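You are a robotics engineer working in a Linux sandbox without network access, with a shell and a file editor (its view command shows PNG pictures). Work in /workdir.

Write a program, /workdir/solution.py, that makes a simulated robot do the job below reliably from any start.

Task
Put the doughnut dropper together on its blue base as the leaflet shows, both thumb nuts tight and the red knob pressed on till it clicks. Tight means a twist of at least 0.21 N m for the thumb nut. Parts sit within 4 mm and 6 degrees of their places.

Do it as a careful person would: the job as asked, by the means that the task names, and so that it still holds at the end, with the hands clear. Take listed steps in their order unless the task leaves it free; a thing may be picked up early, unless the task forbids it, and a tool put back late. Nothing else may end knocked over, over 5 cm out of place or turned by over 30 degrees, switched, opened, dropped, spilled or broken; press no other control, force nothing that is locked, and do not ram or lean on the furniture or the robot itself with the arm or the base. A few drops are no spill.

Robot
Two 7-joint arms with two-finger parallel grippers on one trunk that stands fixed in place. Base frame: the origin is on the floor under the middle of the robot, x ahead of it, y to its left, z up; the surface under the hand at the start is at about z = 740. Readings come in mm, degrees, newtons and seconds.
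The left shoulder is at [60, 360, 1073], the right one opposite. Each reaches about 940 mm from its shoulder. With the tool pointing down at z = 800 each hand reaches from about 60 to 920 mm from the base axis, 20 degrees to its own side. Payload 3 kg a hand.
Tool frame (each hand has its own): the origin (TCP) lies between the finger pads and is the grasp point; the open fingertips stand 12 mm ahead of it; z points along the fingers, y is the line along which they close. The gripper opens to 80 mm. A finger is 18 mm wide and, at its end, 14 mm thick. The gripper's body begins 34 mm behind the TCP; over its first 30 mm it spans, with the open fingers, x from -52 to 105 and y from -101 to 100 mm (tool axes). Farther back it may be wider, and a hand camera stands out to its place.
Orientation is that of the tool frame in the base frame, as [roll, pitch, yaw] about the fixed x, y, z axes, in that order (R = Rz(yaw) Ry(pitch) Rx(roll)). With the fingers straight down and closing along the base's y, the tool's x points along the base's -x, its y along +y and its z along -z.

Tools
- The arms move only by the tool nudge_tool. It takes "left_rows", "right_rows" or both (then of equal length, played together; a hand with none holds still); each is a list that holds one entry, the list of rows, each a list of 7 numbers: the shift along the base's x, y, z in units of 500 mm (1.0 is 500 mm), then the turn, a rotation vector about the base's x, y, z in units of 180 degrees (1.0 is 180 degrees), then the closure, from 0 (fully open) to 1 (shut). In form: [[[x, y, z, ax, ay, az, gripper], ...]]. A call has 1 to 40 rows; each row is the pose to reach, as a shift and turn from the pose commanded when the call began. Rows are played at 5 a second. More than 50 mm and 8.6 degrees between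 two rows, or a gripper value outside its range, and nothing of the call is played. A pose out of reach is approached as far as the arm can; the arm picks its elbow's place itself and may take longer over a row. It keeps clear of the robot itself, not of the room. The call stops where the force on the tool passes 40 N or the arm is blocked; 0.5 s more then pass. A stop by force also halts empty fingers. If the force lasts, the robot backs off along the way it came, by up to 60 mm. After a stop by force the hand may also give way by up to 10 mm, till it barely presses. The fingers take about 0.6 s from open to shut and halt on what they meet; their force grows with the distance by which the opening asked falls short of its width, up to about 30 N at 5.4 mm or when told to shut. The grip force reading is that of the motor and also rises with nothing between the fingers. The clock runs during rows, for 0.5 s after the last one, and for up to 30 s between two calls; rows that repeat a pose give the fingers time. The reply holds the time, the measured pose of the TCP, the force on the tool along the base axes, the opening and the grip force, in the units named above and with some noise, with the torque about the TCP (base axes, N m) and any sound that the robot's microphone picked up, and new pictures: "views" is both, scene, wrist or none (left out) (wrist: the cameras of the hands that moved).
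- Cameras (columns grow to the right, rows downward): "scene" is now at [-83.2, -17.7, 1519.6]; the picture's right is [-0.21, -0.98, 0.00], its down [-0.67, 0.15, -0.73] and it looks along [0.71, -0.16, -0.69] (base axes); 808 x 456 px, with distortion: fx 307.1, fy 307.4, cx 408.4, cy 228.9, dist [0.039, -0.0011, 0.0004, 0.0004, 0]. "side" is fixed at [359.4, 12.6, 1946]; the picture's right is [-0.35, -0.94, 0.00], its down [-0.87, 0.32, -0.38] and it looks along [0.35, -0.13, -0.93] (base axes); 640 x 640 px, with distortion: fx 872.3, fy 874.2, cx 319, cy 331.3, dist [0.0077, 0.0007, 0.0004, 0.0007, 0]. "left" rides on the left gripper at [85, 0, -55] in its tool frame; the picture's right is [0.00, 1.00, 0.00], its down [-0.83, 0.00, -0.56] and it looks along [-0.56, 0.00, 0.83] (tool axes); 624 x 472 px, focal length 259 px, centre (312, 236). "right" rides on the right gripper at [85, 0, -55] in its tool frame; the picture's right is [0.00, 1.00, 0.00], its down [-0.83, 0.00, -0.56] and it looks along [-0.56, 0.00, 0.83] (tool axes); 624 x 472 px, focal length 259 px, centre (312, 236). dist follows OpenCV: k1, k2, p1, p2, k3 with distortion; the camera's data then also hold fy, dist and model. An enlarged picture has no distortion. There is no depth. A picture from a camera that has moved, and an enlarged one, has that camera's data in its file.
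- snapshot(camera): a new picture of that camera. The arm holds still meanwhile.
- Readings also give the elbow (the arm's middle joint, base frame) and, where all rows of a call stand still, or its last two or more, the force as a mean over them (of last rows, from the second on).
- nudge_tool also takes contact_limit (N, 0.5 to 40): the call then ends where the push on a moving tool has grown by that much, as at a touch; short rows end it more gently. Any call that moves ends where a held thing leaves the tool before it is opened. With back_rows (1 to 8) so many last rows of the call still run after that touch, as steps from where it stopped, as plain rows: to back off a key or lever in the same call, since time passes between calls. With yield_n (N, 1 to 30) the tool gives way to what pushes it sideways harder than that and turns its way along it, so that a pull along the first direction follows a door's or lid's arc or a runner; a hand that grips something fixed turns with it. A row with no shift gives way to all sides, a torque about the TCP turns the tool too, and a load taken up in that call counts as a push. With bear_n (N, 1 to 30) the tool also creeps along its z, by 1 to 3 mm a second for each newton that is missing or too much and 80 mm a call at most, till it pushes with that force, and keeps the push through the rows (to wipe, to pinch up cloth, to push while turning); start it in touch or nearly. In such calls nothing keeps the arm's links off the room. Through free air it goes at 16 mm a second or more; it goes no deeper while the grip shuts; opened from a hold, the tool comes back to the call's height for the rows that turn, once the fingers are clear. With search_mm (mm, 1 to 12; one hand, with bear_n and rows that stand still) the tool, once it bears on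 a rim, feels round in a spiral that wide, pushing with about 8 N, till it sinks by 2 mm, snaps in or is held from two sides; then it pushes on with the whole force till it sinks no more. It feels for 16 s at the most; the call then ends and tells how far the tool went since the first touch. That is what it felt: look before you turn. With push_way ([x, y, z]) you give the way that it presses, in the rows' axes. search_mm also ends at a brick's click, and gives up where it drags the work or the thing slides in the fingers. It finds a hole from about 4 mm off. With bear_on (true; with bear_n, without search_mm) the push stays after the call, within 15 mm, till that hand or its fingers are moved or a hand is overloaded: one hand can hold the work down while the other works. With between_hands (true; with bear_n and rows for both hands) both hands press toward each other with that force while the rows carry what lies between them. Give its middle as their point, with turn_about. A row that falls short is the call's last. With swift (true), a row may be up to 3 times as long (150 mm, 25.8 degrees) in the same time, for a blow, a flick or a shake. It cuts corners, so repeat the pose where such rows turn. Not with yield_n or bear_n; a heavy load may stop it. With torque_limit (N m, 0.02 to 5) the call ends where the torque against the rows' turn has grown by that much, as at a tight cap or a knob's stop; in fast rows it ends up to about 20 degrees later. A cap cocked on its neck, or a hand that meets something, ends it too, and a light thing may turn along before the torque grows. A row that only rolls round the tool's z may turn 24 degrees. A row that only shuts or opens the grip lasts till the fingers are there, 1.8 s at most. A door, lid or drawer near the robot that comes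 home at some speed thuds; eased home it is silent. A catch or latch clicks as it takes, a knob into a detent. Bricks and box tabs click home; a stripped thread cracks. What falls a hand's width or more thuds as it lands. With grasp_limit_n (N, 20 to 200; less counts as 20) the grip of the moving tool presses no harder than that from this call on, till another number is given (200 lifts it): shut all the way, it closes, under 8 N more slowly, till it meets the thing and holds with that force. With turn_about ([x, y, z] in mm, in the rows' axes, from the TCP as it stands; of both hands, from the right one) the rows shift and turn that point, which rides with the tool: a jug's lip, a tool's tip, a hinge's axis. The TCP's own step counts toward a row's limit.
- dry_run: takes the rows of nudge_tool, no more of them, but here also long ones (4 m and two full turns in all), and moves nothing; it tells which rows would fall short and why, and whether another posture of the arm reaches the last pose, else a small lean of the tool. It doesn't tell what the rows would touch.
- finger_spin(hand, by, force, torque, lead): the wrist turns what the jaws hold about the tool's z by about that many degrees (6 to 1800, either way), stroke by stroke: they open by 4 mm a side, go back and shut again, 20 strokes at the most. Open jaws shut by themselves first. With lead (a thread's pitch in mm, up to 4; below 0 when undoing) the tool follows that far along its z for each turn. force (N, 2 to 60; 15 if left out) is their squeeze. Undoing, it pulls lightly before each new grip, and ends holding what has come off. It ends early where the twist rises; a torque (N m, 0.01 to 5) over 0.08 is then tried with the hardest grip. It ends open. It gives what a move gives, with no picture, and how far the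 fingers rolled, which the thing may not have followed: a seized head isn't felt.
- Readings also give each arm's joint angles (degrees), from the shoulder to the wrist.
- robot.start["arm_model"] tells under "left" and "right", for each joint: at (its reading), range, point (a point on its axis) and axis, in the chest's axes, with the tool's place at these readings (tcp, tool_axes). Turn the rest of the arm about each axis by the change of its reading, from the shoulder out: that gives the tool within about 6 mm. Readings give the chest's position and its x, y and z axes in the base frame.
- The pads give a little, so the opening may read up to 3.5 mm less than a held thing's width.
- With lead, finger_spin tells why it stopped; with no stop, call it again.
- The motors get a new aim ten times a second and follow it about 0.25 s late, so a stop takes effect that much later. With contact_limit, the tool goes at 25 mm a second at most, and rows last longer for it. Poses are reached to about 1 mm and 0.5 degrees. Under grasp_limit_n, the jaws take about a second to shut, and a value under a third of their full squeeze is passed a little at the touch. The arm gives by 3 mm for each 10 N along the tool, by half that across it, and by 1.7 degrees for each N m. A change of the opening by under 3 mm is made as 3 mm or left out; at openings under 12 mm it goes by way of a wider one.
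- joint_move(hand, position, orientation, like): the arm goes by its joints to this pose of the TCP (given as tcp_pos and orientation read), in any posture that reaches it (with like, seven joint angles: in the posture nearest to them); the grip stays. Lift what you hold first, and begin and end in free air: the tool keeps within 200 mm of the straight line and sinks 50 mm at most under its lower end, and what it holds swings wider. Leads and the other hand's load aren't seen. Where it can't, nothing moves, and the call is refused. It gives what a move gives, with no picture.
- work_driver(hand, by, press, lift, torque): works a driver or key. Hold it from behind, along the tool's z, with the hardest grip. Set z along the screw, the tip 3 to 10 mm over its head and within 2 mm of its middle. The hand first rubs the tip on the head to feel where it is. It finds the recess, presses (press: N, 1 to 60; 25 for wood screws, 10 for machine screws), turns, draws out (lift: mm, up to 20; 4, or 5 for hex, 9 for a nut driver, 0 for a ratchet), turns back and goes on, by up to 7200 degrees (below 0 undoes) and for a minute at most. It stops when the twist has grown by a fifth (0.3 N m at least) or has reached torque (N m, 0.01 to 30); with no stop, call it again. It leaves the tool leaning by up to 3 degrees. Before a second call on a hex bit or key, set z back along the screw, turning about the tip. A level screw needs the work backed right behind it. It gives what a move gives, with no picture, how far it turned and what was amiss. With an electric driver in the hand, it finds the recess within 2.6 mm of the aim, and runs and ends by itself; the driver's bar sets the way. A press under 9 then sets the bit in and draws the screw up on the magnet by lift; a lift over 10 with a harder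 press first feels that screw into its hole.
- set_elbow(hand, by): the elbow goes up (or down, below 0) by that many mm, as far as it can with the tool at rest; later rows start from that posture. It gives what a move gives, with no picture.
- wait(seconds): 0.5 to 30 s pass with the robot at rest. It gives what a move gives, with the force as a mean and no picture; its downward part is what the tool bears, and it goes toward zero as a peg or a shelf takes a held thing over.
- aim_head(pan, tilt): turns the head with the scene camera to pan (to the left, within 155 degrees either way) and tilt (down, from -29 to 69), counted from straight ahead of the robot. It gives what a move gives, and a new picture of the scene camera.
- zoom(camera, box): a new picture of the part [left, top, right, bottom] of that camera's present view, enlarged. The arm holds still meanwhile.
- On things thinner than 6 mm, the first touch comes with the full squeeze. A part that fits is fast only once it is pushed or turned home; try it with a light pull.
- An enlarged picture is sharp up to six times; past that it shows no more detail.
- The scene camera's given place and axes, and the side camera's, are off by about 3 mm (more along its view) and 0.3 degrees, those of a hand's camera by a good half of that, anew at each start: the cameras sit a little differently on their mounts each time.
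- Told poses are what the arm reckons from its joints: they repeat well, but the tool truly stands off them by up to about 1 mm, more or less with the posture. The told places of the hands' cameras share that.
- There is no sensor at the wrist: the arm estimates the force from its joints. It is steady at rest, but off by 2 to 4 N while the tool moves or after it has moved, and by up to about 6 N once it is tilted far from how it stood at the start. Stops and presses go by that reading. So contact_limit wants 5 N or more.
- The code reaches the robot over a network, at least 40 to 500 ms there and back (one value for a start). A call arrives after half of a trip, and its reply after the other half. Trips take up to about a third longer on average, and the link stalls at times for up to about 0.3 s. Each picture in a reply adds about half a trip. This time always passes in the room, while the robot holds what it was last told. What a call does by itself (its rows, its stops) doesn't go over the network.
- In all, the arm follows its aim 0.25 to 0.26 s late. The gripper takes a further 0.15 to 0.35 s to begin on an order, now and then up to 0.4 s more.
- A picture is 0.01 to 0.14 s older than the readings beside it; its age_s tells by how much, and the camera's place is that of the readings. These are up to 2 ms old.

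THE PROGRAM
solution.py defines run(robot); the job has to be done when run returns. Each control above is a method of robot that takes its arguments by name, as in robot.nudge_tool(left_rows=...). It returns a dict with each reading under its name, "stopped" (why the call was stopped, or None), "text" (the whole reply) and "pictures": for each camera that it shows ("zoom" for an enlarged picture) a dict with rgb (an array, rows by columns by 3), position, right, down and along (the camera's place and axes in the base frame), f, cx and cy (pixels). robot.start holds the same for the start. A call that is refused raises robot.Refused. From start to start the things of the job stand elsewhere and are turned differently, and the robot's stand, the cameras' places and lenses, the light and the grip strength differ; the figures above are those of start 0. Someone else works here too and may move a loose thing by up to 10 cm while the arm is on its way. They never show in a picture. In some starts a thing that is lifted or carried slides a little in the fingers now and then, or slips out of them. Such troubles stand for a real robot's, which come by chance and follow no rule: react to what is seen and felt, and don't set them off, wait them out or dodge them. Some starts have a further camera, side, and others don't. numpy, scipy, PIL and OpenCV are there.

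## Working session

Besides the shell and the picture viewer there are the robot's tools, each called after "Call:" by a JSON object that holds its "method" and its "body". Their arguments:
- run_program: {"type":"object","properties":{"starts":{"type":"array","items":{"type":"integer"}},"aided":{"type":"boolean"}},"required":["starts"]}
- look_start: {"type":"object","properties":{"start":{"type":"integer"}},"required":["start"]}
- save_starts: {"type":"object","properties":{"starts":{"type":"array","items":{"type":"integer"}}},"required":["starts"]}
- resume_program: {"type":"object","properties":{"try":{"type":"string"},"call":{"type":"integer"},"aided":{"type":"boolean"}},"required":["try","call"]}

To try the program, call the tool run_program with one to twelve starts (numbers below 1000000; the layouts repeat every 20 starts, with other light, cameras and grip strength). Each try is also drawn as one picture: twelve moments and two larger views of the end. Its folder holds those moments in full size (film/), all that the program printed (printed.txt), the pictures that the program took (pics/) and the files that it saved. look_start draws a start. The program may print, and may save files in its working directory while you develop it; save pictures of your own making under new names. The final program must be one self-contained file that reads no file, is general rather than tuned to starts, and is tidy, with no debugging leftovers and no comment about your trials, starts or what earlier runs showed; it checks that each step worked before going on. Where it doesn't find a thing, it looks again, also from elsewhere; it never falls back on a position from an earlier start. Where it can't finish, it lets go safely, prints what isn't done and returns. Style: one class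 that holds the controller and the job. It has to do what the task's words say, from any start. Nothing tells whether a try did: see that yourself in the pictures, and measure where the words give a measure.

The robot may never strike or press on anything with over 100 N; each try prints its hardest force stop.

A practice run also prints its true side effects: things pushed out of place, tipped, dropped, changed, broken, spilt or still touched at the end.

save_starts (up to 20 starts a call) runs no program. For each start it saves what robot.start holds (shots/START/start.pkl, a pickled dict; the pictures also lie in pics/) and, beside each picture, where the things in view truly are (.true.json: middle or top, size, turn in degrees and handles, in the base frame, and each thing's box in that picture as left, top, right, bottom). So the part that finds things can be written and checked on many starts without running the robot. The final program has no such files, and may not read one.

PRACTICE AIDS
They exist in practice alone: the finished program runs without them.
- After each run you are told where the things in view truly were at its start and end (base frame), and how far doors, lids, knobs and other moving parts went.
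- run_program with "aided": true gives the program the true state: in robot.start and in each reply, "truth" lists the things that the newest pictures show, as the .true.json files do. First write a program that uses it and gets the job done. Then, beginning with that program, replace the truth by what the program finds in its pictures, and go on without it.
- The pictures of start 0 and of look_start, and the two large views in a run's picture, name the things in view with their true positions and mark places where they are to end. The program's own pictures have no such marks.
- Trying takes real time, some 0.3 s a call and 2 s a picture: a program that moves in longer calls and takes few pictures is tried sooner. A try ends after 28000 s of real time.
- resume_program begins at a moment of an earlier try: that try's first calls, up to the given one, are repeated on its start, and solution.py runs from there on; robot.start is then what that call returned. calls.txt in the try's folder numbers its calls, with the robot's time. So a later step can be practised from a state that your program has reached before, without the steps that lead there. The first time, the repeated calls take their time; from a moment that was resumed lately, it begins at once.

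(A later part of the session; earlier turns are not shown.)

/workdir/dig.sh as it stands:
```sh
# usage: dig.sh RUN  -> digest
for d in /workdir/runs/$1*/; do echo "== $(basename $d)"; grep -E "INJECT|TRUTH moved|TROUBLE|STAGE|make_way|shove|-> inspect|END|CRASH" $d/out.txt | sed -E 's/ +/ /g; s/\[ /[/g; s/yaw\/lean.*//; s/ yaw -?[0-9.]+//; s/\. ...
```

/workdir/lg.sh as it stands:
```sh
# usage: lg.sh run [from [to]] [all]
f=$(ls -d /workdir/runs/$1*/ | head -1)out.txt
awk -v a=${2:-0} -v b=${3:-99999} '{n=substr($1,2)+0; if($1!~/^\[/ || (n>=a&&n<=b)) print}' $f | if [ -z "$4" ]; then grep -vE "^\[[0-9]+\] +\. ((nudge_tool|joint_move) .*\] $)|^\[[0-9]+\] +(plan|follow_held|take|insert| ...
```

Call:
{"method": "run_program", "body": {"starts": [132,133,134,135,136,137,138,139,140,141,142,143], "aided": true}}

```text
start 132: the program ran to its end; ended at 1188 s after 435 calls; force stops 0; side effects: none; picture: runs/046_start132/film.png
truly, at the start (base frame, mm): dropper base middle [765.0, -124.0, 807.0], turned -91.0 degrees; drip pan middle [718.0, 167.0, 764.0], turned -91.0 degrees; bridge plate middle [704.0, -378.0, 770.0], turned -91.0 degrees; forming sleeve middle [798.0, -294.0, 774.0], turned -91.0 degrees; batter hopper middle [843.0, 130.0, 795.0], turned -91.0 degrees; dropper plunger middle [821.0, -450.0, 839.0], turned -1.0 degrees; spacer tube middle [757.0, 31.0, 787.0], turned -91.0 degrees; spacer tube middle [817.0, 30.0, 787.0], turned -91.0 degrees; plunger knob middle [797.0, -374.0, 766.0], turned 179.0 degrees; thumb nut middle [692.0, 77.0, 760.0], turned 179.0 degrees; thumb nut middle [692.0, 17.0, 760.0], turned 179.0 degrees; doughnut dropper board middle [825.0, -125.0, 762.0], turned -91.0 degrees
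truly, at the end (base frame, mm): dropper base middle [765.0, -124.0, 807.0], turned -91.0 degrees; drip pan middle [767.0, -124.0, 779.0], turned -136.0 degrees; bridge plate middle [766.0, -125.0, 841.0], turned -91.0 degrees; forming sleeve middle [798.0, -294.0, 774.0], turned -91.0 degrees; batter hopper middle [843.0, 130.0, 795.0], turned -91.0 degrees; dropper plunger middle [821.0, -450.0, 839.0], turned -1.0 degrees; spacer tube middle [766.0, -44.0, 802.0], turned -160.0 degrees; spacer tube middle [764.0, -204.0, 802.0], turned -46.0 degrees; plunger knob middle [797.0, -374.0, 766.0], turned 179.0 degrees; thumb nut middle [692.0, 77.0, 760.0], turned 179.0 degrees; thumb nut middle [692.0, 17.0, 760.0], turned 179.0 degrees; doughnut dropper board middle [825.0, -125.0, 762.0], turned -91.0 degrees; leaflet middle [1111.0, -127.0, 873.0], turned -92.0 degrees
Trouble in the task to fit the drip pan: it slipped out of the fingers.
Trouble in the task to fit the spacer tube: it slipped out of the fingers.
Trouble in the task to fit the spacer tube: something is in the hand's way.
Trouble in the task to fit the spacer tube: the arm was stopped in row 10 (right hand): the arm was blocked (forearm on something outside); the commanded pose is now the measured one.
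Trouble in the task to fit the bridge plate: it slipped out of the fingers.
The dropper is put together.

start 133: the program ran to its end; ended at 1036 s after 411 calls; force stops 0; side effects: none; picture: runs/046_start133/film.png
truly, at the start (base frame, mm): dropper base middle [772.0, -121.0, 807.0], turned -90.0 degrees; drip pan middle [723.0, 169.0, 764.0], turned -90.0 degrees; bridge plate middle [712.0, -376.0, 770.0], turned -90.0 degrees; forming sleeve middle [806.0, -292.0, 774.0], turned -90.0 degrees; batter hopper middle [848.0, 133.0, 795.0], turned -90.0 degrees; dropper plunger middle [830.0, -447.0, 839.0], turned 0.0 degrees; spacer tube middle [762.0, 34.0, 787.0], turned -90.0 degrees; spacer tube middle [822.0, 33.0, 787.0], turned -90.0 degrees; plunger knob middle [805.0, -372.0, 766.0], turned 180.0 degrees; thumb nut middle [697.0, 79.0, 760.0], turned 180.0 degrees; thumb nut middle [697.0, 19.0, 760.0], turned 180.0 degrees
truly, at the end (base frame, mm): dropper base middle [771.0, -121.0, 807.0], turned -90.0 degrees; drip pan middle [772.0, -121.0, 779.0], turned -135.0 degrees; bridge plate middle [772.0, -121.0, 841.0], turned -90.0 degrees; forming sleeve middle [772.0, -121.0, 834.0], turned 94.0 degrees; batter hopper middle [848.0, 133.0, 795.0], turned -90.0 degrees; dropper plunger middle [830.0, -447.0, 839.0], turned 0.0 degrees; spacer tube middle [771.0, -201.0, 802.0], turned -121.0 degrees; spacer tube middle [772.0, -41.0, 802.0], turned -91.0 degrees; plunger knob middle [805.0, -372.0, 766.0], turned 180.0 degrees; thumb nut middle [772.0, -41.0, 860.0], turned 180.0 degrees; thumb nut middle [771.0, -201.0, 860.0], turned -149.0 degrees; doughnut dropper board middle [832.0, -122.0, 762.0],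 turned -90.0 degrees; leaflet middle [1109.0, -127.0, 873.0], turned -91.0 degrees
Trouble in the task to fit the spacer tube: it slipped out of the fingers.
Trouble in the task to fit the thumb nut: it slipped out of the fingers.
Trouble in the task to fit the thumb nut: it isn't where it was.
Trouble in the task to fit the forming sleeve: it slipped out of the fingers.
The dropper is put together.

start 134: the program ran to its end; ended at 1391 s after 562 calls; force stops 0; side effects: none; picture: runs/046_start134/film.png
truly, at the start (base frame, mm): dropper base middle [746.0, -122.0, 807.0], turned -91.0 degrees; drip pan middle [702.0, 169.0, 764.0], turned -91.0 degrees; bridge plate middle [683.0, -375.0, 770.0], turned -91.0 degrees; forming sleeve middle [777.0, -292.0, 774.0], turned -91.0 degrees; batter hopper middle [826.0, 132.0, 795.0], turned -91.0 degrees; dropper plunger middle [799.0, -448.0, 839.0], turned -1.0 degrees; spacer tube middle [739.0, 34.0, 787.0], turned -91.0 degrees; spacer tube middle [799.0, 32.0, 787.0], turned -91.0 degrees; plunger knob middle [776.0, -372.0, 766.0], turned 179.0 degrees; thumb nut middle [675.0, 80.0, 760.0], turned 179.0 degrees; thumb nut middle [674.0, 20.0, 760.0], turned 179.0 degrees
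truly, at the end (base frame, mm): dropper base middle [746.0, -122.0, 807.0], turned -91.0 degrees; drip pan middle [746.0, -121.0, 779.0], turned -152.0 degrees; bridge plate middle [747.0, -121.0, 841.0], turned -91.0 degrees; forming sleeve middle [746.0, -121.0, 834.0], turned -48.0 degrees; batter hopper middle [746.0, -121.0, 887.0], turned 18.0 degrees; dropper plunger middle [799.0, -448.0, 839.0], turned -1.0 degrees; spacer tube middle [744.0, -202.0, 802.0], turned -173.0 degrees; spacer tube middle [748.0, -41.0, 802.0], turned 126.0 degrees; plunger knob middle [776.0, -372.0, 766.0], turned 179.0 degrees; thumb nut middle [747.0, -42.0, 860.0], turned 148.0 degrees; thumb nut middle [744.0, -202.0, 860.0], turned 117.0 degrees; doughnut dropper board middle [806.0, -123.0, 762.0], turned -91.0 degrees; leaflet middle [1104.0, -164.0, 873.0], turned -88.0 degrees
truly, parts that move: pedal bin lid turns from 0 (shut) to 94 (open) degrees: -0 at the start, -0 to -0 on the way, -0 at the end
Trouble in the task to fit the spacer tube: it slipped out of the fingers.
Trouble in the task to fit the spacer tube: it slipped out of the fingers.
Trouble in the task to fit the spacer tube: it slipped out of the fingers.
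Trouble in the task to fit the thumb nut: it slipped out of the fingers.
Trouble in the task to fit the thumb nut: it isn't where it was.
Trouble in the task to fit the batter hopper: it slipped out of the fingers.
The dropper is put together.

start 135: the program ran to its end; ended at 1333 s after 502 calls; force stops 0; side effects: drop nut1 was dropped, not set down; drop bridge was dropped, not set down; picture: runs/046_start135/film.png
truly, at the start (base frame, mm): dropper base middle [762.0, -127.0, 807.0], turned -91.0 degrees; drip pan middle [716.0, 164.0, 764.0], turned -91.0 degrees; bridge plate middle [701.0, -381.0, 770.0], turned -91.0 degrees; forming sleeve middle [795.0, -297.0, 774.0], turned -91.0 degrees; batter hopper middle [841.0, 127.0, 795.0], turned -91.0 degrees; dropper plunger middle [818.0, -453.0, 839.0], turned -1.0 degrees; spacer tube middle [754.0, 28.0, 787.0], turned -91.0 degrees; spacer tube middle [814.0, 27.0, 787.0], turned -91.0 degrees; plunger knob middle [794.0, -377.0, 766.0], turned 179.0 degrees; thumb nut middle [690.0, 74.0, 760.0], turned 179.0 degrees; thumb nut middle [689.0, 14.0, 760.0], turned 179.0 degrees
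truly, at the end (base frame, mm): dropper base middle [762.0, -127.0, 807.0], turned -91.0 degrees; drip pan middle [764.0, -127.0, 779.0], turned -126.0 degrees; bridge plate middle [763.0, -127.0, 841.0], turned 90.0 degrees; forming sleeve middle [795.0, -297.0, 774.0], turned -91.0 degrees; batter hopper middle [841.0, 127.0, 795.0], turned -91.0 degrees; dropper plunger middle [818.0, -453.0, 839.0], turned -1.0 degrees; spacer tube middle [762.0, -207.0, 802.0], turned -122.0 degrees; spacer tube middle [763.0, -47.0, 802.0], turned -166.0 degrees; plunger knob middle [794.0, -377.0, 766.0], turned 179.0 degrees; thumb nut middle [761.0, -207.0, 860.0], turned 164.0 degrees; thumb nut middle [763.0, -47.0, 860.0], turned -9.0 degrees; doughnut dropper board middle [822.0, -128.0, 762.0], turned -91.0 degrees; leaflet middle [1110.0, -128.0, 873.0], turned -90.0 degrees
Trouble in the task to fit the bridge plate: it slipped out of the fingers.
Trouble in the task to fit the thumb nut: it slipped out of the fingers.
Trouble in the task to fit the thumb nut: it isn't where it was.
Trouble in the task to fit the thumb nut: it slipped out of the fingers.
Trouble in the task to fit the thumb nut: something is in the hand's way.
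The dropper is put together.

start 136: the program ran to its end; ended at 914 s after 387 calls; force stops 0; side effects: none; picture: runs/046_start136/film.png
truly, at the start (base frame, mm): dropper base middle [748.0, -121.0, 807.0], turned -89.0 degrees; drip pan middle [691.0, 168.0, 764.0], turned -89.0 degrees; bridge plate middle [697.0, -377.0, 770.0], turned -89.0 degrees; forming sleeve middle [788.0, -290.0, 774.0], turned -89.0 degrees; batter hopper middle [817.0, 136.0, 795.0], turned -89.0 degrees; dropper plunger middle [817.0, -444.0, 839.0], turned 1.0 degrees; spacer tube middle [734.0, 34.0, 787.0], turned -89.0 degrees; spacer tube middle [794.0, 36.0, 787.0], turned -89.0 degrees; plunger knob middle [790.0, -370.0, 766.0], turned -179.0 degrees; thumb nut middle [668.0, 77.0, 760.0], turned -179.0 degrees; thumb nut middle [670.0, 17.0, 760.0], turned -179.0 degrees; doughnut dropper board middle [808.0, -119.0, 762.0], turned -89.0 degrees
truly, at the end (base frame, mm): dropper base middle [748.0, -121.0, 807.0], turned -89.0 degrees; drip pan middle [747.0, -121.0, 779.0], turned -144.0 degrees; bridge plate middle [748.0, -120.0, 841.0], turned -89.0 degrees; forming sleeve middle [748.0, -120.0, 834.0], turned -5.0 degrees; batter hopper middle [817.0, 136.0, 795.0], turned -89.0 degrees; dropper plunger middle [817.0, -444.0, 839.0], turned 1.0 degrees; spacer tube middle [750.0, -201.0, 802.0], turned -102.0 degrees; spacer tube middle [746.0, -40.0, 802.0], turned 158.0 degrees; plunger knob middle [790.0, -370.0, 766.0], turned -179.0 degrees; thumb nut middle [746.0, -41.0, 860.0], turned -178.0 degrees; thumb nut middle [750.0, -201.0, 860.0], turned -147.0 degrees; doughnut dropper board middle [808.0, -119.0, 762.0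], turned -89.0 degrees; leaflet middle [1108.0, -135.0, 873.0], turned -91.0 degrees
Trouble in the task to fit the drip pan: it slipped out of the fingers.
Trouble in the task to fit the spacer tube: it slipped out of the fingers.
Trouble in the task to fit the forming sleeve: it slipped out of the fingers.
The dropper is put together.

start 137: the program ran to its end; ended at 739 s after 300 calls; force stops 0; side effects: none; picture: runs/046_start137/film.png
truly, at the start (base frame, mm): dropper base middle [766.0, -122.0, 807.0], turned -91.0 degrees; drip pan middle [720.0, 168.0, 764.0], turned -91.0 degrees; bridge plate middle [706.0, -377.0, 770.0], turned -91.0 degrees; forming sleeve middle [800.0, -293.0, 774.0], turned -91.0 degrees; batter hopper middle [844.0, 132.0, 795.0], turned -91.0 degrees; dropper plunger middle [823.0, -448.0, 839.0], turned -1.0 degrees; spacer tube middle [758.0, 33.0, 787.0], turned -91.0 degrees; spacer tube middle [818.0, 32.0, 787.0], turned -91.0 degrees; plunger knob middle [799.0, -373.0, 766.0], turned 179.0 degrees; thumb nut middle [694.0, 78.0, 760.0], turned 179.0 degrees; thumb nut middle [693.0, 18.0, 760.0], turned 179.0 degrees
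truly, at the end (base frame, mm): dropper base middle [766.0, -122.0, 807.0], turned -91.0 degrees; drip pan middle [766.0, -123.0, 779.0], turned -136.0 degrees; bridge plate middle [766.0, -122.0, 841.0], turned -91.0 degrees; forming sleeve middle [800.0, -293.0, 774.0], turned -91.0 degrees; batter hopper middle [844.0, 132.0, 795.0], turned -91.0 degrees; dropper plunger middle [823.0, -448.0, 839.0], turned -1.0 degrees; spacer tube middle [765.0, -202.0, 802.0], turned 97.0 degrees; spacer tube middle [767.0, -42.0, 802.0], turned -122.0 degrees; plunger knob middle [799.0, -373.0, 766.0], turned 179.0 degrees; thumb nut middle [694.0, 78.0, 760.0], turned 179.0 degrees; thumb nut middle [693.0, 18.0, 760.0], turned 179.0 degrees; doughnut dropper board middle [826.0, -123.0, 762.0], turned -91.0 degrees; leaflet middle [1107.0, -183.0, 873.0], turned -89.0 degrees
Trouble in the task to fit the spacer tube: it slipped out of the fingers.
Trouble in the task to fit the spacer tube: it slipped out of the fingers.
Trouble in the task to fit the spacer tube: it slipped out of the fingers.
Trouble in the task to fit the bridge plate: it slipped out of the fingers.
The dropper is put together.

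start 138: the program ran to its end; ended at 935 s after 373 calls; force stops 0; side effects: none; picture: runs/046_start138/film.png
truly, at the start (base frame, mm): dropper base middle [770.0, -118.0, 807.0], turned -90.0 degrees; drip pan middle [720.0, 172.0, 764.0], turned -90.0 degrees; bridge plate middle [712.0, -373.0, 770.0], turned -90.0 degrees; forming sleeve middle [805.0, -288.0, 774.0], turned -90.0 degrees; batter hopper middle [845.0, 137.0, 795.0], turned -90.0 degrees; dropper plunger middle [830.0, -443.0, 839.0], turned 0.0 degrees; spacer tube middle [760.0, 37.0, 787.0], turned -90.0 degrees; spacer tube middle [820.0, 37.0, 787.0], turned -90.0 degrees; plunger knob middle [805.0, -368.0, 766.0], turned 180.0 degrees; thumb nut middle [695.0, 82.0, 760.0], turned -180.0 degrees; thumb nut middle [695.0, 22.0, 760.0], turned -180.0 degrees; doughnut dropper board middle [830.0, -118.0, 762.0], turned -90.0 degrees
truly, at the end (base frame, mm): dropper base middle [770.0, -118.0, 807.0], turned -90.0 degrees; drip pan middle [770.0, -118.0, 779.0], turned -134.0 degrees; bridge plate middle [771.0, -119.0, 841.0], turned -90.0 degrees; forming sleeve middle [770.0, -118.0, 834.0], turned 117.0 degrees; batter hopper middle [845.0, 137.0, 795.0], turned -90.0 degrees; dropper plunger middle [830.0, -443.0, 839.0], turned 0.0 degrees; spacer tube middle [770.0, -198.0, 802.0], turned -121.0 degrees; spacer tube middle [771.0, -38.0, 802.0], turned -150.0 degrees; plunger knob middle [805.0, -368.0, 766.0], turned 180.0 degrees; thumb nut middle [770.0, -38.0, 860.0], turned 165.0 degrees; thumb nut middle [770.0, -198.0, 860.0], turned -41.0 degrees; doughnut dropper board middle [830.0, -118.0, 762.0], turned -90.0 degrees; leaflet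 middle [1110.0, -128.0, 873.0], turned -90.0 degrees
Trouble in the task to fit the thumb nut: it slipped out of the fingers.
Trouble in the task to fit the thumb nut: it slipped out of the fingers.
Trouble in the task to fit the forming sleeve: it slipped out of the fingers.
The dropper is put together.

start 139: the program ran to its end; ended at 1068 s after 451 calls; force stops 0; side effects: none; picture: runs/046_start139/film.png
truly, at the start (base frame, mm): dropper base middle [770.0, -118.0, 807.0], turned -90.0 degrees; drip pan middle [720.0, 172.0, 764.0], turned -90.0 degrees; bridge plate middle [712.0, -373.0, 770.0], turned -90.0 degrees; forming sleeve middle [805.0, -288.0, 774.0], turned -90.0 degrees; batter hopper middle [845.0, 137.0, 795.0], turned -90.0 degrees; dropper plunger middle [830.0, -443.0, 839.0], turned 0.0 degrees; spacer tube middle [760.0, 37.0, 787.0], turned -90.0 degrees; spacer tube middle [820.0, 37.0, 787.0], turned -90.0 degrees; plunger knob middle [805.0, -368.0, 766.0], turned -180.0 degrees; thumb nut middle [695.0, 82.0, 760.0], turned -180.0 degrees; thumb nut middle [695.0, 22.0, 760.0], turned -180.0 degrees
truly, at the end (base frame, mm): dropper base middle [770.0, -118.0, 807.0], turned -90.0 degrees; drip pan middle [771.0, -118.0, 779.0], turned -135.0 degrees; bridge plate middle [770.0, -118.0, 841.0], turned -90.0 degrees; forming sleeve middle [769.0, -119.0, 834.0], turned 94.0 degrees; batter hopper middle [768.0, -119.0, 887.0], turned 78.0 degrees; dropper plunger middle [769.0, -119.0, 898.0], turned 90.0 degrees; spacer tube middle [769.0, -198.0, 802.0], turned -129.0 degrees; spacer tube middle [770.0, -38.0, 802.0], turned -166.0 degrees; plunger knob middle [805.0, -368.0, 766.0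], turned -180.0 degrees; thumb nut middle [770.0, -38.0, 860.0], turned 179.0 degrees; thumb nut middle [770.0, -198.0, 860.0], turned 120.0 degrees; doughnut dropper board middle [830.0, -118.0, 762.0], turned -90.0 degrees; leaflet middle [1110.0, -128.0, 873.0], turned -90.0 degrees
Trouble in the task to fit the forming sleeve: it slipped out of the fingers.
Trouble in the task to fit the batter hopper: it slipped out of the fingers.
Trouble in the task to fit the plunger: it slipped out of the fingers.
The dropper is put together.

start 140: the program ran to its end; ended at 847 s after 373 calls; force stops 0; side effects: none; picture: runs/046_start140/film.png
truly, at the start (base frame, mm): dropper base middle [746.0, -129.0, 807.0], turned -89.0 degrees; drip pan middle [693.0, 160.0, 764.0], turned -89.0 degrees; bridge plate middle [691.0, -385.0, 770.0], turned -89.0 degrees; forming sleeve middle [783.0, -299.0, 774.0], turned -89.0 degrees; batter hopper middle [818.0, 126.0, 795.0], turned -89.0 degrees; dropper plunger middle [810.0, -454.0, 839.0], turned 1.0 degrees; spacer tube middle [734.0, 25.0, 787.0], turned -89.0 degrees; spacer tube middle [794.0, 26.0, 787.0], turned -89.0 degrees; plunger knob middle [784.0, -379.0, 766.0], turned -179.0 degrees; thumb nut middle [669.0, 70.0, 760.0], turned -179.0 degrees; thumb nut middle [670.0, 10.0, 760.0], turned -179.0 degrees
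truly, at the end (base frame, mm): dropper base middle [746.0, -129.0, 807.0], turned -89.0 degrees; drip pan middle [748.0, -129.0, 779.0], turned -151.0 degrees; bridge plate middle [747.0, -130.0, 841.0], turned -89.0 degrees; forming sleeve middle [747.0, -130.0, 834.0], turned -45.0 degrees; batter hopper middle [748.0, -131.0, 887.0], turned 62.0 degrees; dropper plunger middle [810.0, -454.0, 839.0], turned 1.0 degrees; spacer tube middle [747.0, -209.0, 802.0], turned -104.0 degrees; spacer tube middle [746.0, -50.0, 802.0], turned -119.0 degrees; plunger knob middle [784.0, -379.0, 766.0], turned -179.0 degrees; thumb nut middle [746.0, -49.0, 860.0], turned -180.0 degrees; thumb nut middle [747.0, -209.0, 860.0], turned -150.0 degrees; doughnut dropper board middle [806.0, -129.0, 762.0], turned -89.0 degrees; leaflet middle [1105.0, -125.0, 873.0], turned -83.0 degrees
Trouble in the task to fit the spacer tube: it slipped out of the fingers.
Trouble in the task to fit the bridge plate: it slipped out of the fingers.
Trouble in the task to fit the batter hopper: it slipped out of the fingers.
The dropper is put together.

start 141: the program ran to its end; ended at 902 s after 369 calls; force stops 0; side effects: drop nut1 on the floor; picture: runs/046_start141/film.png
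truly, at the start (base frame, mm): dropper base middle [762.0, -128.0, 807.0], turned -89.0 degrees; drip pan middle [709.0, 162.0, 764.0], turned -89.0 degrees; bridge plate middle [706.0, -383.0, 770.0], turned -89.0 degrees; forming sleeve middle [798.0, -297.0, 774.0], turned -89.0 degrees; batter hopper middle [834.0, 128.0, 795.0], turned -89.0 degrees; dropper plunger middle [825.0, -452.0, 839.0], turned 1.0 degrees; spacer tube middle [750.0, 27.0, 787.0], turned -89.0 degrees; spacer tube middle [810.0, 28.0, 787.0], turned -89.0 degrees; plunger knob middle [799.0, -377.0, 766.0], turned -179.0 degrees; thumb nut middle [685.0, 72.0, 760.0], turned -179.0 degrees; thumb nut middle [685.0, 12.0, 760.0], turned -179.0 degrees; doughnut dropper board middle [822.0, -127.0, 762.0], turned -89.0 degrees
truly, at the end (base frame, mm): dropper base middle [762.0, -128.0, 807.0], turned -89.0 degrees; drip pan middle [762.0, -128.0, 779.0], turned -115.0 degrees; bridge plate middle [762.0, -127.0, 841.0], turned -90.0 degrees; forming sleeve middle [798.0, -297.0, 774.0], turned -89.0 degrees; batter hopper middle [834.0, 128.0, 795.0], turned -89.0 degrees; dropper plunger middle [825.0, -452.0, 839.0], turned 1.0 degrees; spacer tube middle [762.0, -207.0, 802.0], turned -110.0 degrees; spacer tube middle [761.0, -47.0, 802.0], turned -150.0 degrees; plunger knob middle [799.0, -377.0, 766.0], turned -179.0 degrees; thumb nut middle [685.0, 72.0, 760.0], turned -179.0 degrees; thumb nut middle [-68.0, 743.0, 8.0], turned 21.0 degrees
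Trouble in the task to fit the spacer tube: it slipped out of the fingers.
Trouble in the task to fit the spacer tube: it slipped out of the fingers.
Trouble in the task to fit the thumb nut: it slipped out of the fingers.
Trouble in the task to fit the thumb nut: it slipped out of the fingers.
Trouble in the task to fit the thumb nut: it slipped out of the fingers.
Trouble in the task to fit the thumb nut: the arm fell short.
Trouble in the task to fit the thumb nut: the arm fell short.
Trouble in the task to fit the thumb nut: the arm fell short.
Trouble in the task to fit the thumb nut: the arm fell short.
Trouble in the task to fit the thumb nut: the arm fell short.
Not done: fit the thumb nut, tighten the thumb nut, fit the thumb nut, tighten the thumb nut, fit the forming sleeve, fit the batter hopper, fit the plunger

start 142: the program ran to its end; ended at 1273 s after 515 calls; force stops 0; side effects: none; picture: runs/046_start142/film.png
truly, at the start (base frame, mm): dropper base middle [745.0, -222.0, 807.0], turned -92.0 degrees; drip pan middle [708.0, 70.0, 764.0], turned -92.0 degrees; bridge plate middle [677.0, -474.0, 770.0], turned -92.0 degrees; forming sleeve middle [773.0, -393.0, 774.0], turned -92.0 degrees; batter hopper middle [831.0, 30.0, 795.0], turned -92.0 degrees; dropper plunger middle [792.0, -549.0, 839.0], turned -2.0 degrees; spacer tube middle [742.0, -66.0, 787.0], turned -92.0 degrees; spacer tube middle [802.0, -69.0, 787.0], turned -92.0 degrees; plunger knob middle [770.0, -473.0, 766.0], turned 178.0 degrees; thumb nut middle [679.0, -19.0, 760.0], turned 178.0 degrees; thumb nut middle [676.0, -79.0, 760.0], turned 178.0 degrees
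truly, at the end (base frame, mm): dropper base middle [745.0, -222.0, 807.0], turned -92.0 degrees; drip pan middle [746.0, -222.0, 779.0], turned -95.0 degrees; bridge plate middle [746.0, -222.0, 841.0], turned 88.0 degrees; forming sleeve middle [746.0, -222.0, 834.0], turned 23.0 degrees; batter hopper middle [645.0, -219.0, 789.0], turned 131.0 degrees; dropper plunger middle [792.0, -549.0, 839.0], turned -2.0 degrees; spacer tube middle [742.0, -302.0, 802.0], turned -110.0 degrees; spacer tube middle [749.0, -142.0, 802.0], turned -95.0 degrees; plunger knob middle [770.0, -473.0, 766.0], turned 178.0 degrees; thumb nut middle [749.0, -142.0, 860.0], turned 161.0 degrees; thumb nut middle [742.0, -302.0, 860.0], turned -158.0 degrees
truly, parts that move: pedal bin lid turns from 0 (shut) to 94 (open) degrees: -0 at the start, -0 to -0 on the way, -0 at the end
Trouble in the task to fit the bridge plate: it slipped out of the fingers.
Trouble in the task to fit the bridge plate: it doesn't go into its place.
Trouble in the task to fit the thumb nut: it slipped out of the fingers.
Trouble in the task to fit the forming sleeve: it slipped out of the fingers.
Trouble in the task to fit the batter hopper: it slipped out of the fingers.
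Trouble in the task to fit the batter hopper: no hand can get at it.
Trouble in the task to fit the batter hopper: no hand can get at it.
Trouble in the task to fit the batter hopper: no hand can get at it.
Trouble in the task to fit the batter hopper: no hand can get at it.
Trouble in the task to fit the batter hopper: no hand can get at it.
Trouble in the task to fit the batter hopper: no hand can get at it.
Trouble in the task to fit the batter hopper: no hand can get at it.
Not done: fit the batter hopper

start 143: the program ran to its end; ended at 846 s after 352 calls; force stops 0; side effects: none; picture: runs/046_start143/film.png
truly, at the start (base frame, mm): dropper base middle [772.0, -133.0, 807.0], turned -89.0 degrees; drip pan middle [717.0, 157.0, 764.0], turned -89.0 degrees; bridge plate middle [719.0, -389.0, 770.0], turned -89.0 degrees; forming sleeve middle [810.0, -302.0, 774.0], turned -89.0 degrees; batter hopper middle [843.0, 124.0, 795.0], turned -89.0 degrees; dropper plunger middle [838.0, -456.0, 839.0], turned 1.0 degrees; spacer tube middle [760.0, 22.0, 787.0], turned -89.0 degrees; spacer tube middle [820.0, 23.0, 787.0], turned -89.0 degrees; plunger knob middle [812.0, -382.0, 766.0], turned -179.0 degrees; thumb nut middle [694.0, 66.0, 760.0], turned -179.0 degrees; thumb nut middle [695.0, 6.0, 760.0], turned -179.0 degrees; doughnut dropper board middle [832.0, -131.0, 762.0], turned -89.0 degrees
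truly, at the end (base frame, mm): dropper base middle [772.0, -133.0, 807.0], turned -89.0 degrees; drip pan middle [772.0, -133.0, 779.0], turned -102.0 degrees; bridge plate middle [772.0, -132.0, 841.0], turned -89.0 degrees; forming sleeve middle [810.0, -302.0, 774.0], turned -89.0 degrees; batter hopper middle [843.0, 124.0, 795.0], turned -89.0 degrees; dropper plunger middle [838.0, -456.0, 839.0], turned 1.0 degrees; spacer tube middle [773.0, -213.0, 802.0], turned -119.0 degrees; spacer tube middle [771.0, -53.0, 802.0], turned -53.0 degrees; plunger knob middle [812.0, -382.0, 766.0], turned -179.0 degrees; thumb nut middle [461.0, 122.0, 754.0], turned 115.0 degrees; thumb nut middle [773.0, -213.0, 860.0], turned -148.0 degrees
Trouble in the task to fit the drip pan: it slipped out of the fingers.
Trouble in the task to fit the thumb nut: it slipped out of the fingers.
Trouble in the task to fit the thumb nut: the arm fell short.
Trouble in the task to fit the thumb nut: the arm fell short.
Trouble in the task to fit the thumb nut: the arm fell short.
Trouble in the task to fit the thumb nut: the arm fell short.
Trouble in the task to fit the thumb nut: the arm fell short.
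Trouble in the task to fit the thumb nut: the arm fell short.
Trouble in the task to fit the thumb nut: the arm fell short.
Not done: fit the thumb nut, tighten the thumb nut, fit the forming sleeve, fit the batter hopper, fit the plunger
```

```bash
cd /workdir; for r in 141 143; do echo == $r; grep -B3 "TROUBLE the arm fell short" runs/046_start$r/out.txt | sed -E 's/ +/ /g' | cut -c1-260 | head -9; done; echo == 132; grep -B12 -A6 "forearm on" runs/046_start132/out.txt | head -19| sed -E 's/ +/ /g' | cut -c1-200
```

```text
== 141
[303] . nudge_tool l 10 t 755.2 [ 357.8 -137.4 961. ] o 79.8 F [-0.1, 0.7, -1.2] q [ 48 19 15 109 -14 65 -12] elb [ 164 214 1346] 
[304] . nudge_tool l 10 t 759.1 [ 253.8 -279.4 887.9] o 79.8 F [0.7, -1.4, -1.5] q [ 34 66 68 79 -65 93 -7] elb [ 268 129 1174] left hand out of reach, approached as far as the arm can: row 8 (row 8: the arm would meet the other arm; short by 27.0 mm and 4.0 d
[305] . nudge_tool l 2 t 760.1 [ 254.2 -279.3 887.9] o 79.8 F [0.8, -0.8, -1.7] q [ 34 66 68 79 -64 93 -7] elb [ 268 130 1174] 
[305] TROUBLE the arm fell short
--
[317] . nudge_tool l 10 t 786.2 [ 357.4 -137.5 961.4] o 79.8 F [0.0, -0.8, -0.5] q [ 43 20 20 109 -16 66 -11] elb [ 171 218 1345] 
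[318] . nudge_tool l 10 t 790.0 [ 254.5 -280.3 888.1] o 79.8 F [-0.8, -0.6, -1.2] q [ 33 68 70 78 -67 95 -7] elb [ 271 129 1166] left hand out of reach, approached as far as the arm can: row 8 (row 8: the arm would meet the other arm; short by 27.0 mm and 4.0 
[319] . nudge_tool l 2 t 791.0 [ 254.9 -280.2 888.3] o 79.8 F [-1.1, -0.9, -1.2] q [ 33 68 70 78 -67 95 -7] elb [ 271 129 1167] 
[319] TROUBLE the arm fell short
== 143
[263] . nudge_tool l 10 t 639.4 [ 350. -146.8 953.5] o 80.1 F [0.3, 1.7, -1.0] q [ 44 18 22 112 -24 59 -28] elb [ 164 219 1348] 
[264] . nudge_tool l 10 t 643.0 [ 255. -278.8 883.3] o 80.1 F [-0.3, -0.3, -1.3] q [ 30 64 69 88 -73 88 -30] elb [ 279 144 1183] left hand out of reach, approached as far as the arm can: row 7 (row 7: the arm would meet the other arm; short by 19.0 mm and 4.0 
[265] . nudge_tool l 1 t 643.8 [ 255.2 -278.6 883.6] o 80.1 F [0.1, -0.2, -1.4] q [ 30 64 69 88 -73 88 -30] elb [ 280 145 1183] 
[265] TROUBLE the arm fell short
--
[276] . nudge_tool l 10 t 670.2 [ 349.6 -147.2 953.7] o 80.1 F [0.8, -0.4, 1.3] q [ 44 18 21 113 -24 59 -28] elb [ 163 219 1349] 
[277] . nudge_tool l 10 t 673.9 [ 255. -278.9 883.6] o 80.1 F [-0.3, 0.8, 0.3] q [ 30 64 68 88 -73 87 -30] elb [ 277 144 1185] left hand out of reach, approached as far as the arm can: row 7 (row 7: the arm would meet the other arm; short by 19.0 mm and 4.0 de
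[278] . nudge_tool l 1 t 674.7 [ 255. -279.5 883.9] o 80.1 F [0.5, 0.9, 1.0] q [ 30 64 68 88 -73 87 -30] elb [ 277 143 1185] 
[278] TROUBLE the arm fell short
== 132
[203] . nudge_tool r 10 t 568.8 [558.5 -49.2 797.9] o 36.3 F [-2.0, 1.2, 2.6] q [ 40 35 0 114 -61 47 -42] elb [ 251 -201 1285] 
[204] . nudge_tool r 3 t 570.4 [557.7 -45.9 774.5] o 36.3 F [-0.7, 2.1, 2.3] q [ 40 38 0 113 -64 46 -42] elb [ 259 -193 1271] 
[205] . nudge_tool r 1 {'contact_limit': 7} t 571.4 [558. -46.1 775.9] o 36.3 F [-1.9, 3.8, 2.4] q [ 40 38 0 113 -63 46 -42] elb [ 259 -194 1272] 
[206] . nudge_tool r 6 {'contact_limit': 7} t 573.5 [568.8 -57.6 756.6] o 36.3 F [-1.4, 1.3, 2.1] q [ 39 41 -1 112 -65 44 -41] elb [ 269 -192 1259] 
[207] . nudge_tool r 2 t 575.2 [568.5 -57.6 756.5] o 19.8 F [-2.1, 0.8, 1.4] q [ 39 40 -1 112 -65 44 -41] elb [ 269 -192 1260] 
[208] . nudge_tool r 4 t 576.9 [568.3 -58.1 800.9] o 19.8 F [-1.9, 1.9, 2.6] q [ 38 34 0 115 -63 46 -45] elb [ 254 -207 1287] 
[208] follow_held (real 964s)
[209] fit spacer tube [209] sup 1.0 [590.4 -80. 795.2] tilt 90.3 d [-0.1 0.5 0.6] err [-0.6 0. 0.2] ttilt 90
[209] bring spacer tube (real 966s)
[209] plan spacer tube (real 966s)
[209] -> right final cost 4.44 w lift 0 yaw/lean (-225, 40) (74, -50) [568.5 -58.5 800.3] [ 762.4 -209.5 833.9]
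[210] . nudge_tool r 10 t 581.0 [ 617.6 -132.4 835.9] o 19.8 F [-0.5, -0.6, 0.7] q [ 8 35 15 104 -7 54 -76] elb [ 301 -305 1287] 
[211] . nudge_tool r 10 t 584.9 [ 665.7 -206.2 856.7] o 19.8 F [2.1, -1.0, -1.8] q [ -27 36 37 117 60 31 -126] elb [ 295 -425 1291] the right forearm leant on something, up to 29 N | stops so far: 1 |
[211] TROUBLE the arm was stopped in row 10 (right hand): the arm was blocked (forearm on something outside); the commanded pose is now the measured one
[211] free_hands (real 976s)
[212] . nudge_tool r 5 {'contact_limit': 25} t 587.4 [ 665.1 -206.4 886.6] o 19.8 F [2.2, 0.8, 0.0] q [ -28 32 37 118 60 33 -123] elb [ 279 -419 1308] stops so far: 1
[212] plan spacer tube (real 979s)
[212] -> right STAGE tilt 0 cost 2.95 w lift 0 yaw/lean (75, -50) (-255, -50) [ 665.1 -206.4 886.6] [595.5 171. 806.2]
[213] . nudge_tool r 17 t 592.4 [595.5 171.5 831.1] o 19.8 F [3.0, -1.1, 1.4] q [ 11 57 35 87 38 33 -106] elb [ 347 -254 1188] stops so far: 1
```

```bash
cd /workdir; bash dig.sh 046_start135; grep -E "thud|final|set_down" runs/046_start135/out.txt | sed -E 's/ +/ /g; s/ q \[.*elb \[[^]]*\]//' | cut -c1-150 | awk '{k=$0; sub(/^\[[0-9]+\] /,"",k); k=substr(k,1,14); if(k!=p) print; p=k}' | tail -32
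```

```text
== 046_start135
[125] INJ {'step': 3, 'near': 38, 'at': np.float64(547.8402708963783)}
[127] TROUBLE it slipped out of the fingers
[140] -> inspect False
[153] -> inspect True
[215] INJ {'step': 4, 'near': 22, 'at': np.float64(432.1622057333056)}
[217] TROUBLE it slipped out of the fingers
[227] -> inspect False
[239] -> inspect True
[239] -> left STAGE tilt 46 cost 7.17 w 28 lift 0 
[244] -> left STAGE tilt 46 cost 7.11 w 28 lift 0 
[252] -> left STAGE tilt 46 cost 5.39 w lift 0 
[258] T thumb nut [612, 34, 748] tilt 0
[271] -> inspect True
[274] T thumb nut [621, 112, 748] tilt 0
[275] TROUBLE it isn't where it was
[290] -> inspect False
[306] -> inspect True
[347] INJ {'step': 5, 'near': 59, 'at': np.float64(324.8781034420186)}
[349] TROUBLE it slipped out of the fingers
[361] -> inspect False
[373] -> inspect True
[373] -> left STAGE tilt 90 cost 15.55 w 28 lift 6 
[379] -> left STAGE tilt 90 cost 15.62 w 28 lift 9 
[386] TROUBLE something is in the hand's way
[399] -> inspect True
[399] -> right STAGE tilt 90 cost 18.43 w 28 lift 8 
[407] -> right STAGE tilt 90 cost 18.44 w 28 lift 8 
[421] -> right STAGE tilt 90 cost 16.25 w lift 7 
[427] T thumb nut [615, -44, 754] tilt 90
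[435] -> inspect True
[435] -> left STAGE tilt 46 cost 6.28 w 28 lift 0 
[449] -> left STAGE tilt 46 cost 5.45 w lift 0 
[456] T thumb nut [614, 188, 748] tilt 0
[472] -> inspect True
[502] END real 2205
[24] -> right final cost 1.22 w 3.5 lift 0 yaw/lean (-255, 17) (59, 17) [680. 154.7 774.8] [ 727.9 -106.4 789.9]
[81] -> left final cost 2.57 w 22 lift 0 yaw/lean (15, -20) (-61, -20) [816.5 27.5 818.9] [763.2 -45.5 834.4]
[111] -> right final cost 0.31 w 70 lift 0 yaw/lean (89, 0) (89, 0) [ 702.3 -382.2 774.4] [ 761.8 -126.3 845.1]
[126] . nudge_tool r 14 t 239.3 [ 723.3 -125.5 906.2] o 79.8 F [1.2, 0.2, 0.5] heard: thud
[153] -> right final cost 6.23 w 11.2 lift 0 yaw/lean (-88, -43) (89, -10) [ 717.1 -123. 804.9] [ 732.4 -127.3 851.4]
[216] . nudge_tool r 12 t 466.9 [ 738.8 -207.3 914.8] o 43.3 F [0.7, 0.6, 1.1] heard: thud
[255] set_down (real 1308s)
[271] -> right final cost 0.01 w 28 lift 0 yaw/lean (45, 0) (29, 0) [612.3 33.9 755.5] [ 761.1 -207.3 868.2]
[348] . nudge_tool r 9 t 878.8 [704.6 -47. 914.9] o 43.3 F [1.4, 1.3, -0.6] heard: thud
[424] set_down (real 1996s)
[472] -> right final cost 0.36 w 28 lift 0 yaw/lean (60, 0) (45, 0) [614.4 187.5 755.5] [763.5 -47.2 868. ]
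```

```bash
cd /workdir; bash lg.sh 046_start135 122 200 all | grep -vE "fit bridge plate \[[0-9]+, |plan |follow_held" | sed -E 's/ q \[[^]]*\]//' | cut -c1-170 | awk 'NR<8 || NR>36' | head -64
```

```text
[122] . nudge_tool r 2 t 226.4 [701.3 -381.2 774.1] o 69.5 F [0.1, 0.5, -1.0] 
[123] . nudge_tool r 4 t 227.8 [700.7 -381.2 818.6] o 69.5 F [0.2, -0.4, -1.2] 
[124] fit bridge plate [124] sup 0.84 [700.8 -381.5 815. ] tilt 0.4 d [0.1 -0.1 0.1] err [-0.2 -0.5 0. ] ttilt 0
[124] bring bridge plate (real 369s)
[124] -> right final cost 0.14 w lift 0 yaw/lean (89, 1) (89, 1) [700.7 -381.1 818.5] [761.8 -126. 845.6]
[125] . nudge_tool r 13 t 235.4 [581.5 -123.7 789.1] o 69.5 F [0.5, 0.3, -0.2] 
[125] INJECT drop {'step': 3, 'near': 38, 'at': np.float64(547.8402708963783)}
[144] fit bridge plate [144] sup 0.32 [698.4 -125.2 771.2] tilt 0.0 d [-25.2 0.6 -156.6] err [-2.6 -0.2 -6.8] ttilt 42
[144] inspect bridge plate (real 509s)
[145] . joint_move r t 301.8 [650.6 -269.5 1141.8] o 80.2 F [0.5, 0.3, -0.6] 
[146] . nudge_tool r 10 t 304.5 [686.6 -200.3 1022.1] o 80.2 F [-0.4, 0.9, 2.1] 
[147] . nudge_tool r 7 t 306.4 [697.6 -178.7 919.2] o 80.2 F [1.7, 1.0, 1.2] 
[149] . nudge_tool r 10 t 309.4 [668.5 -235.2 1107. ] o 80.2 F [1.1, 0.4, -1.7] 
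[150] . nudge_tool r 7 t 311.3 [649.8 -270.2 1141.2] o 80.2 F [0.4, 0.3, 1.0] 
[151] . joint_move r t 312.1 [649.9 -270.2 1141.1] o 80.2 F [0.4, 0.3, 0.9] 
[152] . nudge_tool r 14 t 315.6 [645.1 -125.2 919.7] o 80.2 F [1.0, -0.2, -0.5] 
[153] fit bridge plate [148] sup 0.72 [701.3 -125.1 778.4] tilt 41.5 d [0. 0.2 -0. ] err [0.3 -0.1 0.4] ttilt 42
[153] fit bridge plate [153] sup 0.79 [701.2 -125.5 778.5] tilt 41.5 d [-0. -0.1 0. ] err [0.2 -0.5 0.5] ttilt 42
[153] -> inspect True
[153] mount bridge plate (real 602s)
[153] take bridge plate (real 604s)
[153] -> right final cost 6.23 w 11.2 lift 0 yaw/lean (-88, -43) (89, -10) [717.1 -123. 804.9] [732.4 -127.3 851.4]
[154] . nudge_tool r 10 t 337.5 [651. -122.4 914.2] o 80.2 F [0.2, 0.8, -0.4] 
[155] . nudge_tool r 10 t 340.1 [655.9 -119.2 901.9] o 80.2 F [-1.1, 1.3, 0.8] 
[156] . nudge_tool r 10 t 342.6 [662.7 -116.1 889.2] o 80.2 F [-0.3, 1.2, 0.5] 
[157] . nudge_tool r 10 t 345.1 [667.8 -113.8 876. ] o 80.2 F [0.8, 1.8, -0.4] 
[158] . nudge_tool r 10 t 347.7 [673.1 -110.8 863.5] o 80.2 F [0.0, 1.9, -1.9] 
[159] . nudge_tool r 4 t 349.1 [674.2 -109.9 852.5] o 80.2 F [0.3, 2.2, 0.2] 
[160] fit bridge plate [160] sup 0.89 [700.7 -125.3 778.4] tilt 41.5 d [-0.5 0.1 -0.1] err [-0.3 -0.3 0.4] ttilt 42
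[160] -> right final cost 6.22 w 11.2 lift 0 yaw/lean (-88, -43) (89, -10) [716.6 -123. 804.8] [732.4 -127.3 851.4]
[161] . nudge_tool r 10 t 352.6 [669.8 -141.8 944.9] o 80.2 F [-0.4, 2.7, -1.3] 
[162] . nudge_tool r 10 t 355.1 [664.3 -174. 1002.3] o 80.2 F [0.5, 2.4, -0.5] 
[163] . nudge_tool r 10 t 357.7 [659.4 -205.8 1061.2] o 80.2 F [0.8, 1.5, -1.1] 
[164] . nudge_tool r 10 t 360.2 [654.6 -237.6 1118. ] o 80.2 F [1.4, 1.2, -0.5] 
[165] . nudge_tool r 10 t 362.8 [650.4 -270.1 1141.4] o 80.2 F [1.6, 1.2, 0.5] 
[166] . nudge_tool r 2 t 363.7 [650.5 -270. 1141.2] o 80.2 F [1.8, 1.5, 0.3] 
[167] . joint_move r t 364.5 [650.5 -270. 1141.2] o 80.2 F [1.8, 1.5, 0.3] 
[168] . nudge_tool r 10 t 367.3 [659.7 -240.2 1115.5] o 25.5 F [0.0, 0.2, -0.2] 
[169] . nudge_tool r 10 t 369.8 [670. -209.2 1054. ] o 25.5 F [0.8, 2.3, 0.2] 
[170] . nudge_tool r 10 t 372.4 [679.8 -178.9 990.7] o 25.5 F [-0.9, 1.1, -0.8] 
[171] . nudge_tool r 10 t 374.9 [690. -148.5 927.9] o 25.5 F [-0.3, 1.5, -1.3] 
[172] . nudge_tool r 10 t 377.5 [699.9 -117.4 828. ] o 25.5 F [0.1, 1.9, 0.1] 
[173] . nudge_tool r 2 t 378.4 [699.8 -118.5 827.2] o 25.5 F [-0.2, 1.3, -0.7] 
[174] . nudge_tool r 1 {'contact_limit': 7} t 379.2 [700. -117.5 823.3] o 25.5 F [-0.6, 1.3, 0.8] 
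[175] . nudge_tool r 6 {'contact_limit': 7} t 380.9 [717.1 -123.1 804.4] o 25.5 F [0.5, 1.3, -0.6] 
[176] . nudge_tool r 2 t 382.3 [717.1 -123.1 804.3] o 10.3 F [0.2, 1.5, -0.7] 
[177] . nudge_tool r 4 t 383.6 [716.4 -123.6 849.4] o 10.3 F [0.4, 2.8, -1.1] 
[178] fit bridge plate [178] sup 0.87 [699.6 -126. 823.3] tilt 41.1 d [-0.5 -0.2 -0.2] err [-0.4 -0. 0.3] ttilt 41
[178] bring bridge plate (real 671s)
[178] -> right final cost 0.32 w lift 0 yaw/lean (-88, -43) (90, -10) [716.7 -123.2 849.7] [731.9 -127.6 850.8]
[179] . nudge_tool r 10 t 390.6 [722. -124.4 889.4] o 9.9 F [0.2, 2.1, -2.1] 
[180] . nudge_tool r 10 t 393.2 [727.5 -125.3 903.5] o 9.9 F [0.7, 1.7, -1.9] 
[181] . nudge_tool r 10 t 395.7 [732.7 -126.9 911.4] o 9.9 F [0.6, 0.1, -0.9] 
[182] . nudge_tool r 2 t 396.7 [732.6 -127. 911.5] o 9.9 F [0.5, 0.2, -1.0] 
[183] fit bridge plate [183] sup 0.65 [761.9 -125.3 898.3] tilt 1.8 d [-0.5 0.3 -4.2] err [-0.1 -0.3 0.3] ttilt 3
[183] -> held change [0.3 0.4 4.2] [0.7 -1.7 2.5]
[183] insert bridge plate (real 700s)
[184] . nudge_tool r 6 t 402.1 [687.6 -127.2 912.9] o 9.9 F [0.6, 0.3, -1.2] 
[185] fit base [185] sup 0.73 [762.5 -127.3 810.2] tilt 0.0 d [0.7 -1. -0. ] err [0.5 -0.3 3.2] ttilt 0
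[186] . nudge_tool r 6 t 404.2 [732.6 -127. 910.7] o 9.9 F [0.9, 0.5, -2.1] 
[187] fit bridge plate [187] sup 0.78 [762.4 -125. 897.5] tilt 2.3 d [0.3 0.6 -0.2] err [0.4 0. 0.5] ttilt 3
[188] . nudge_tool r 5 t 409.3 [732.9 -128.8 886.2] o 9.9 F [0.7, -0.2, 0.5] 
[189] . nudge_tool r 3 t 410.5 [733. -130. 885.5] o 9.9 F [0.0, 0.3, -0.3] 
[190] . nudge_tool r 3 t 411.6 [732.7 -128.9 885. ] o 9.9 F [1.0, -0.4, 0.0] 
```

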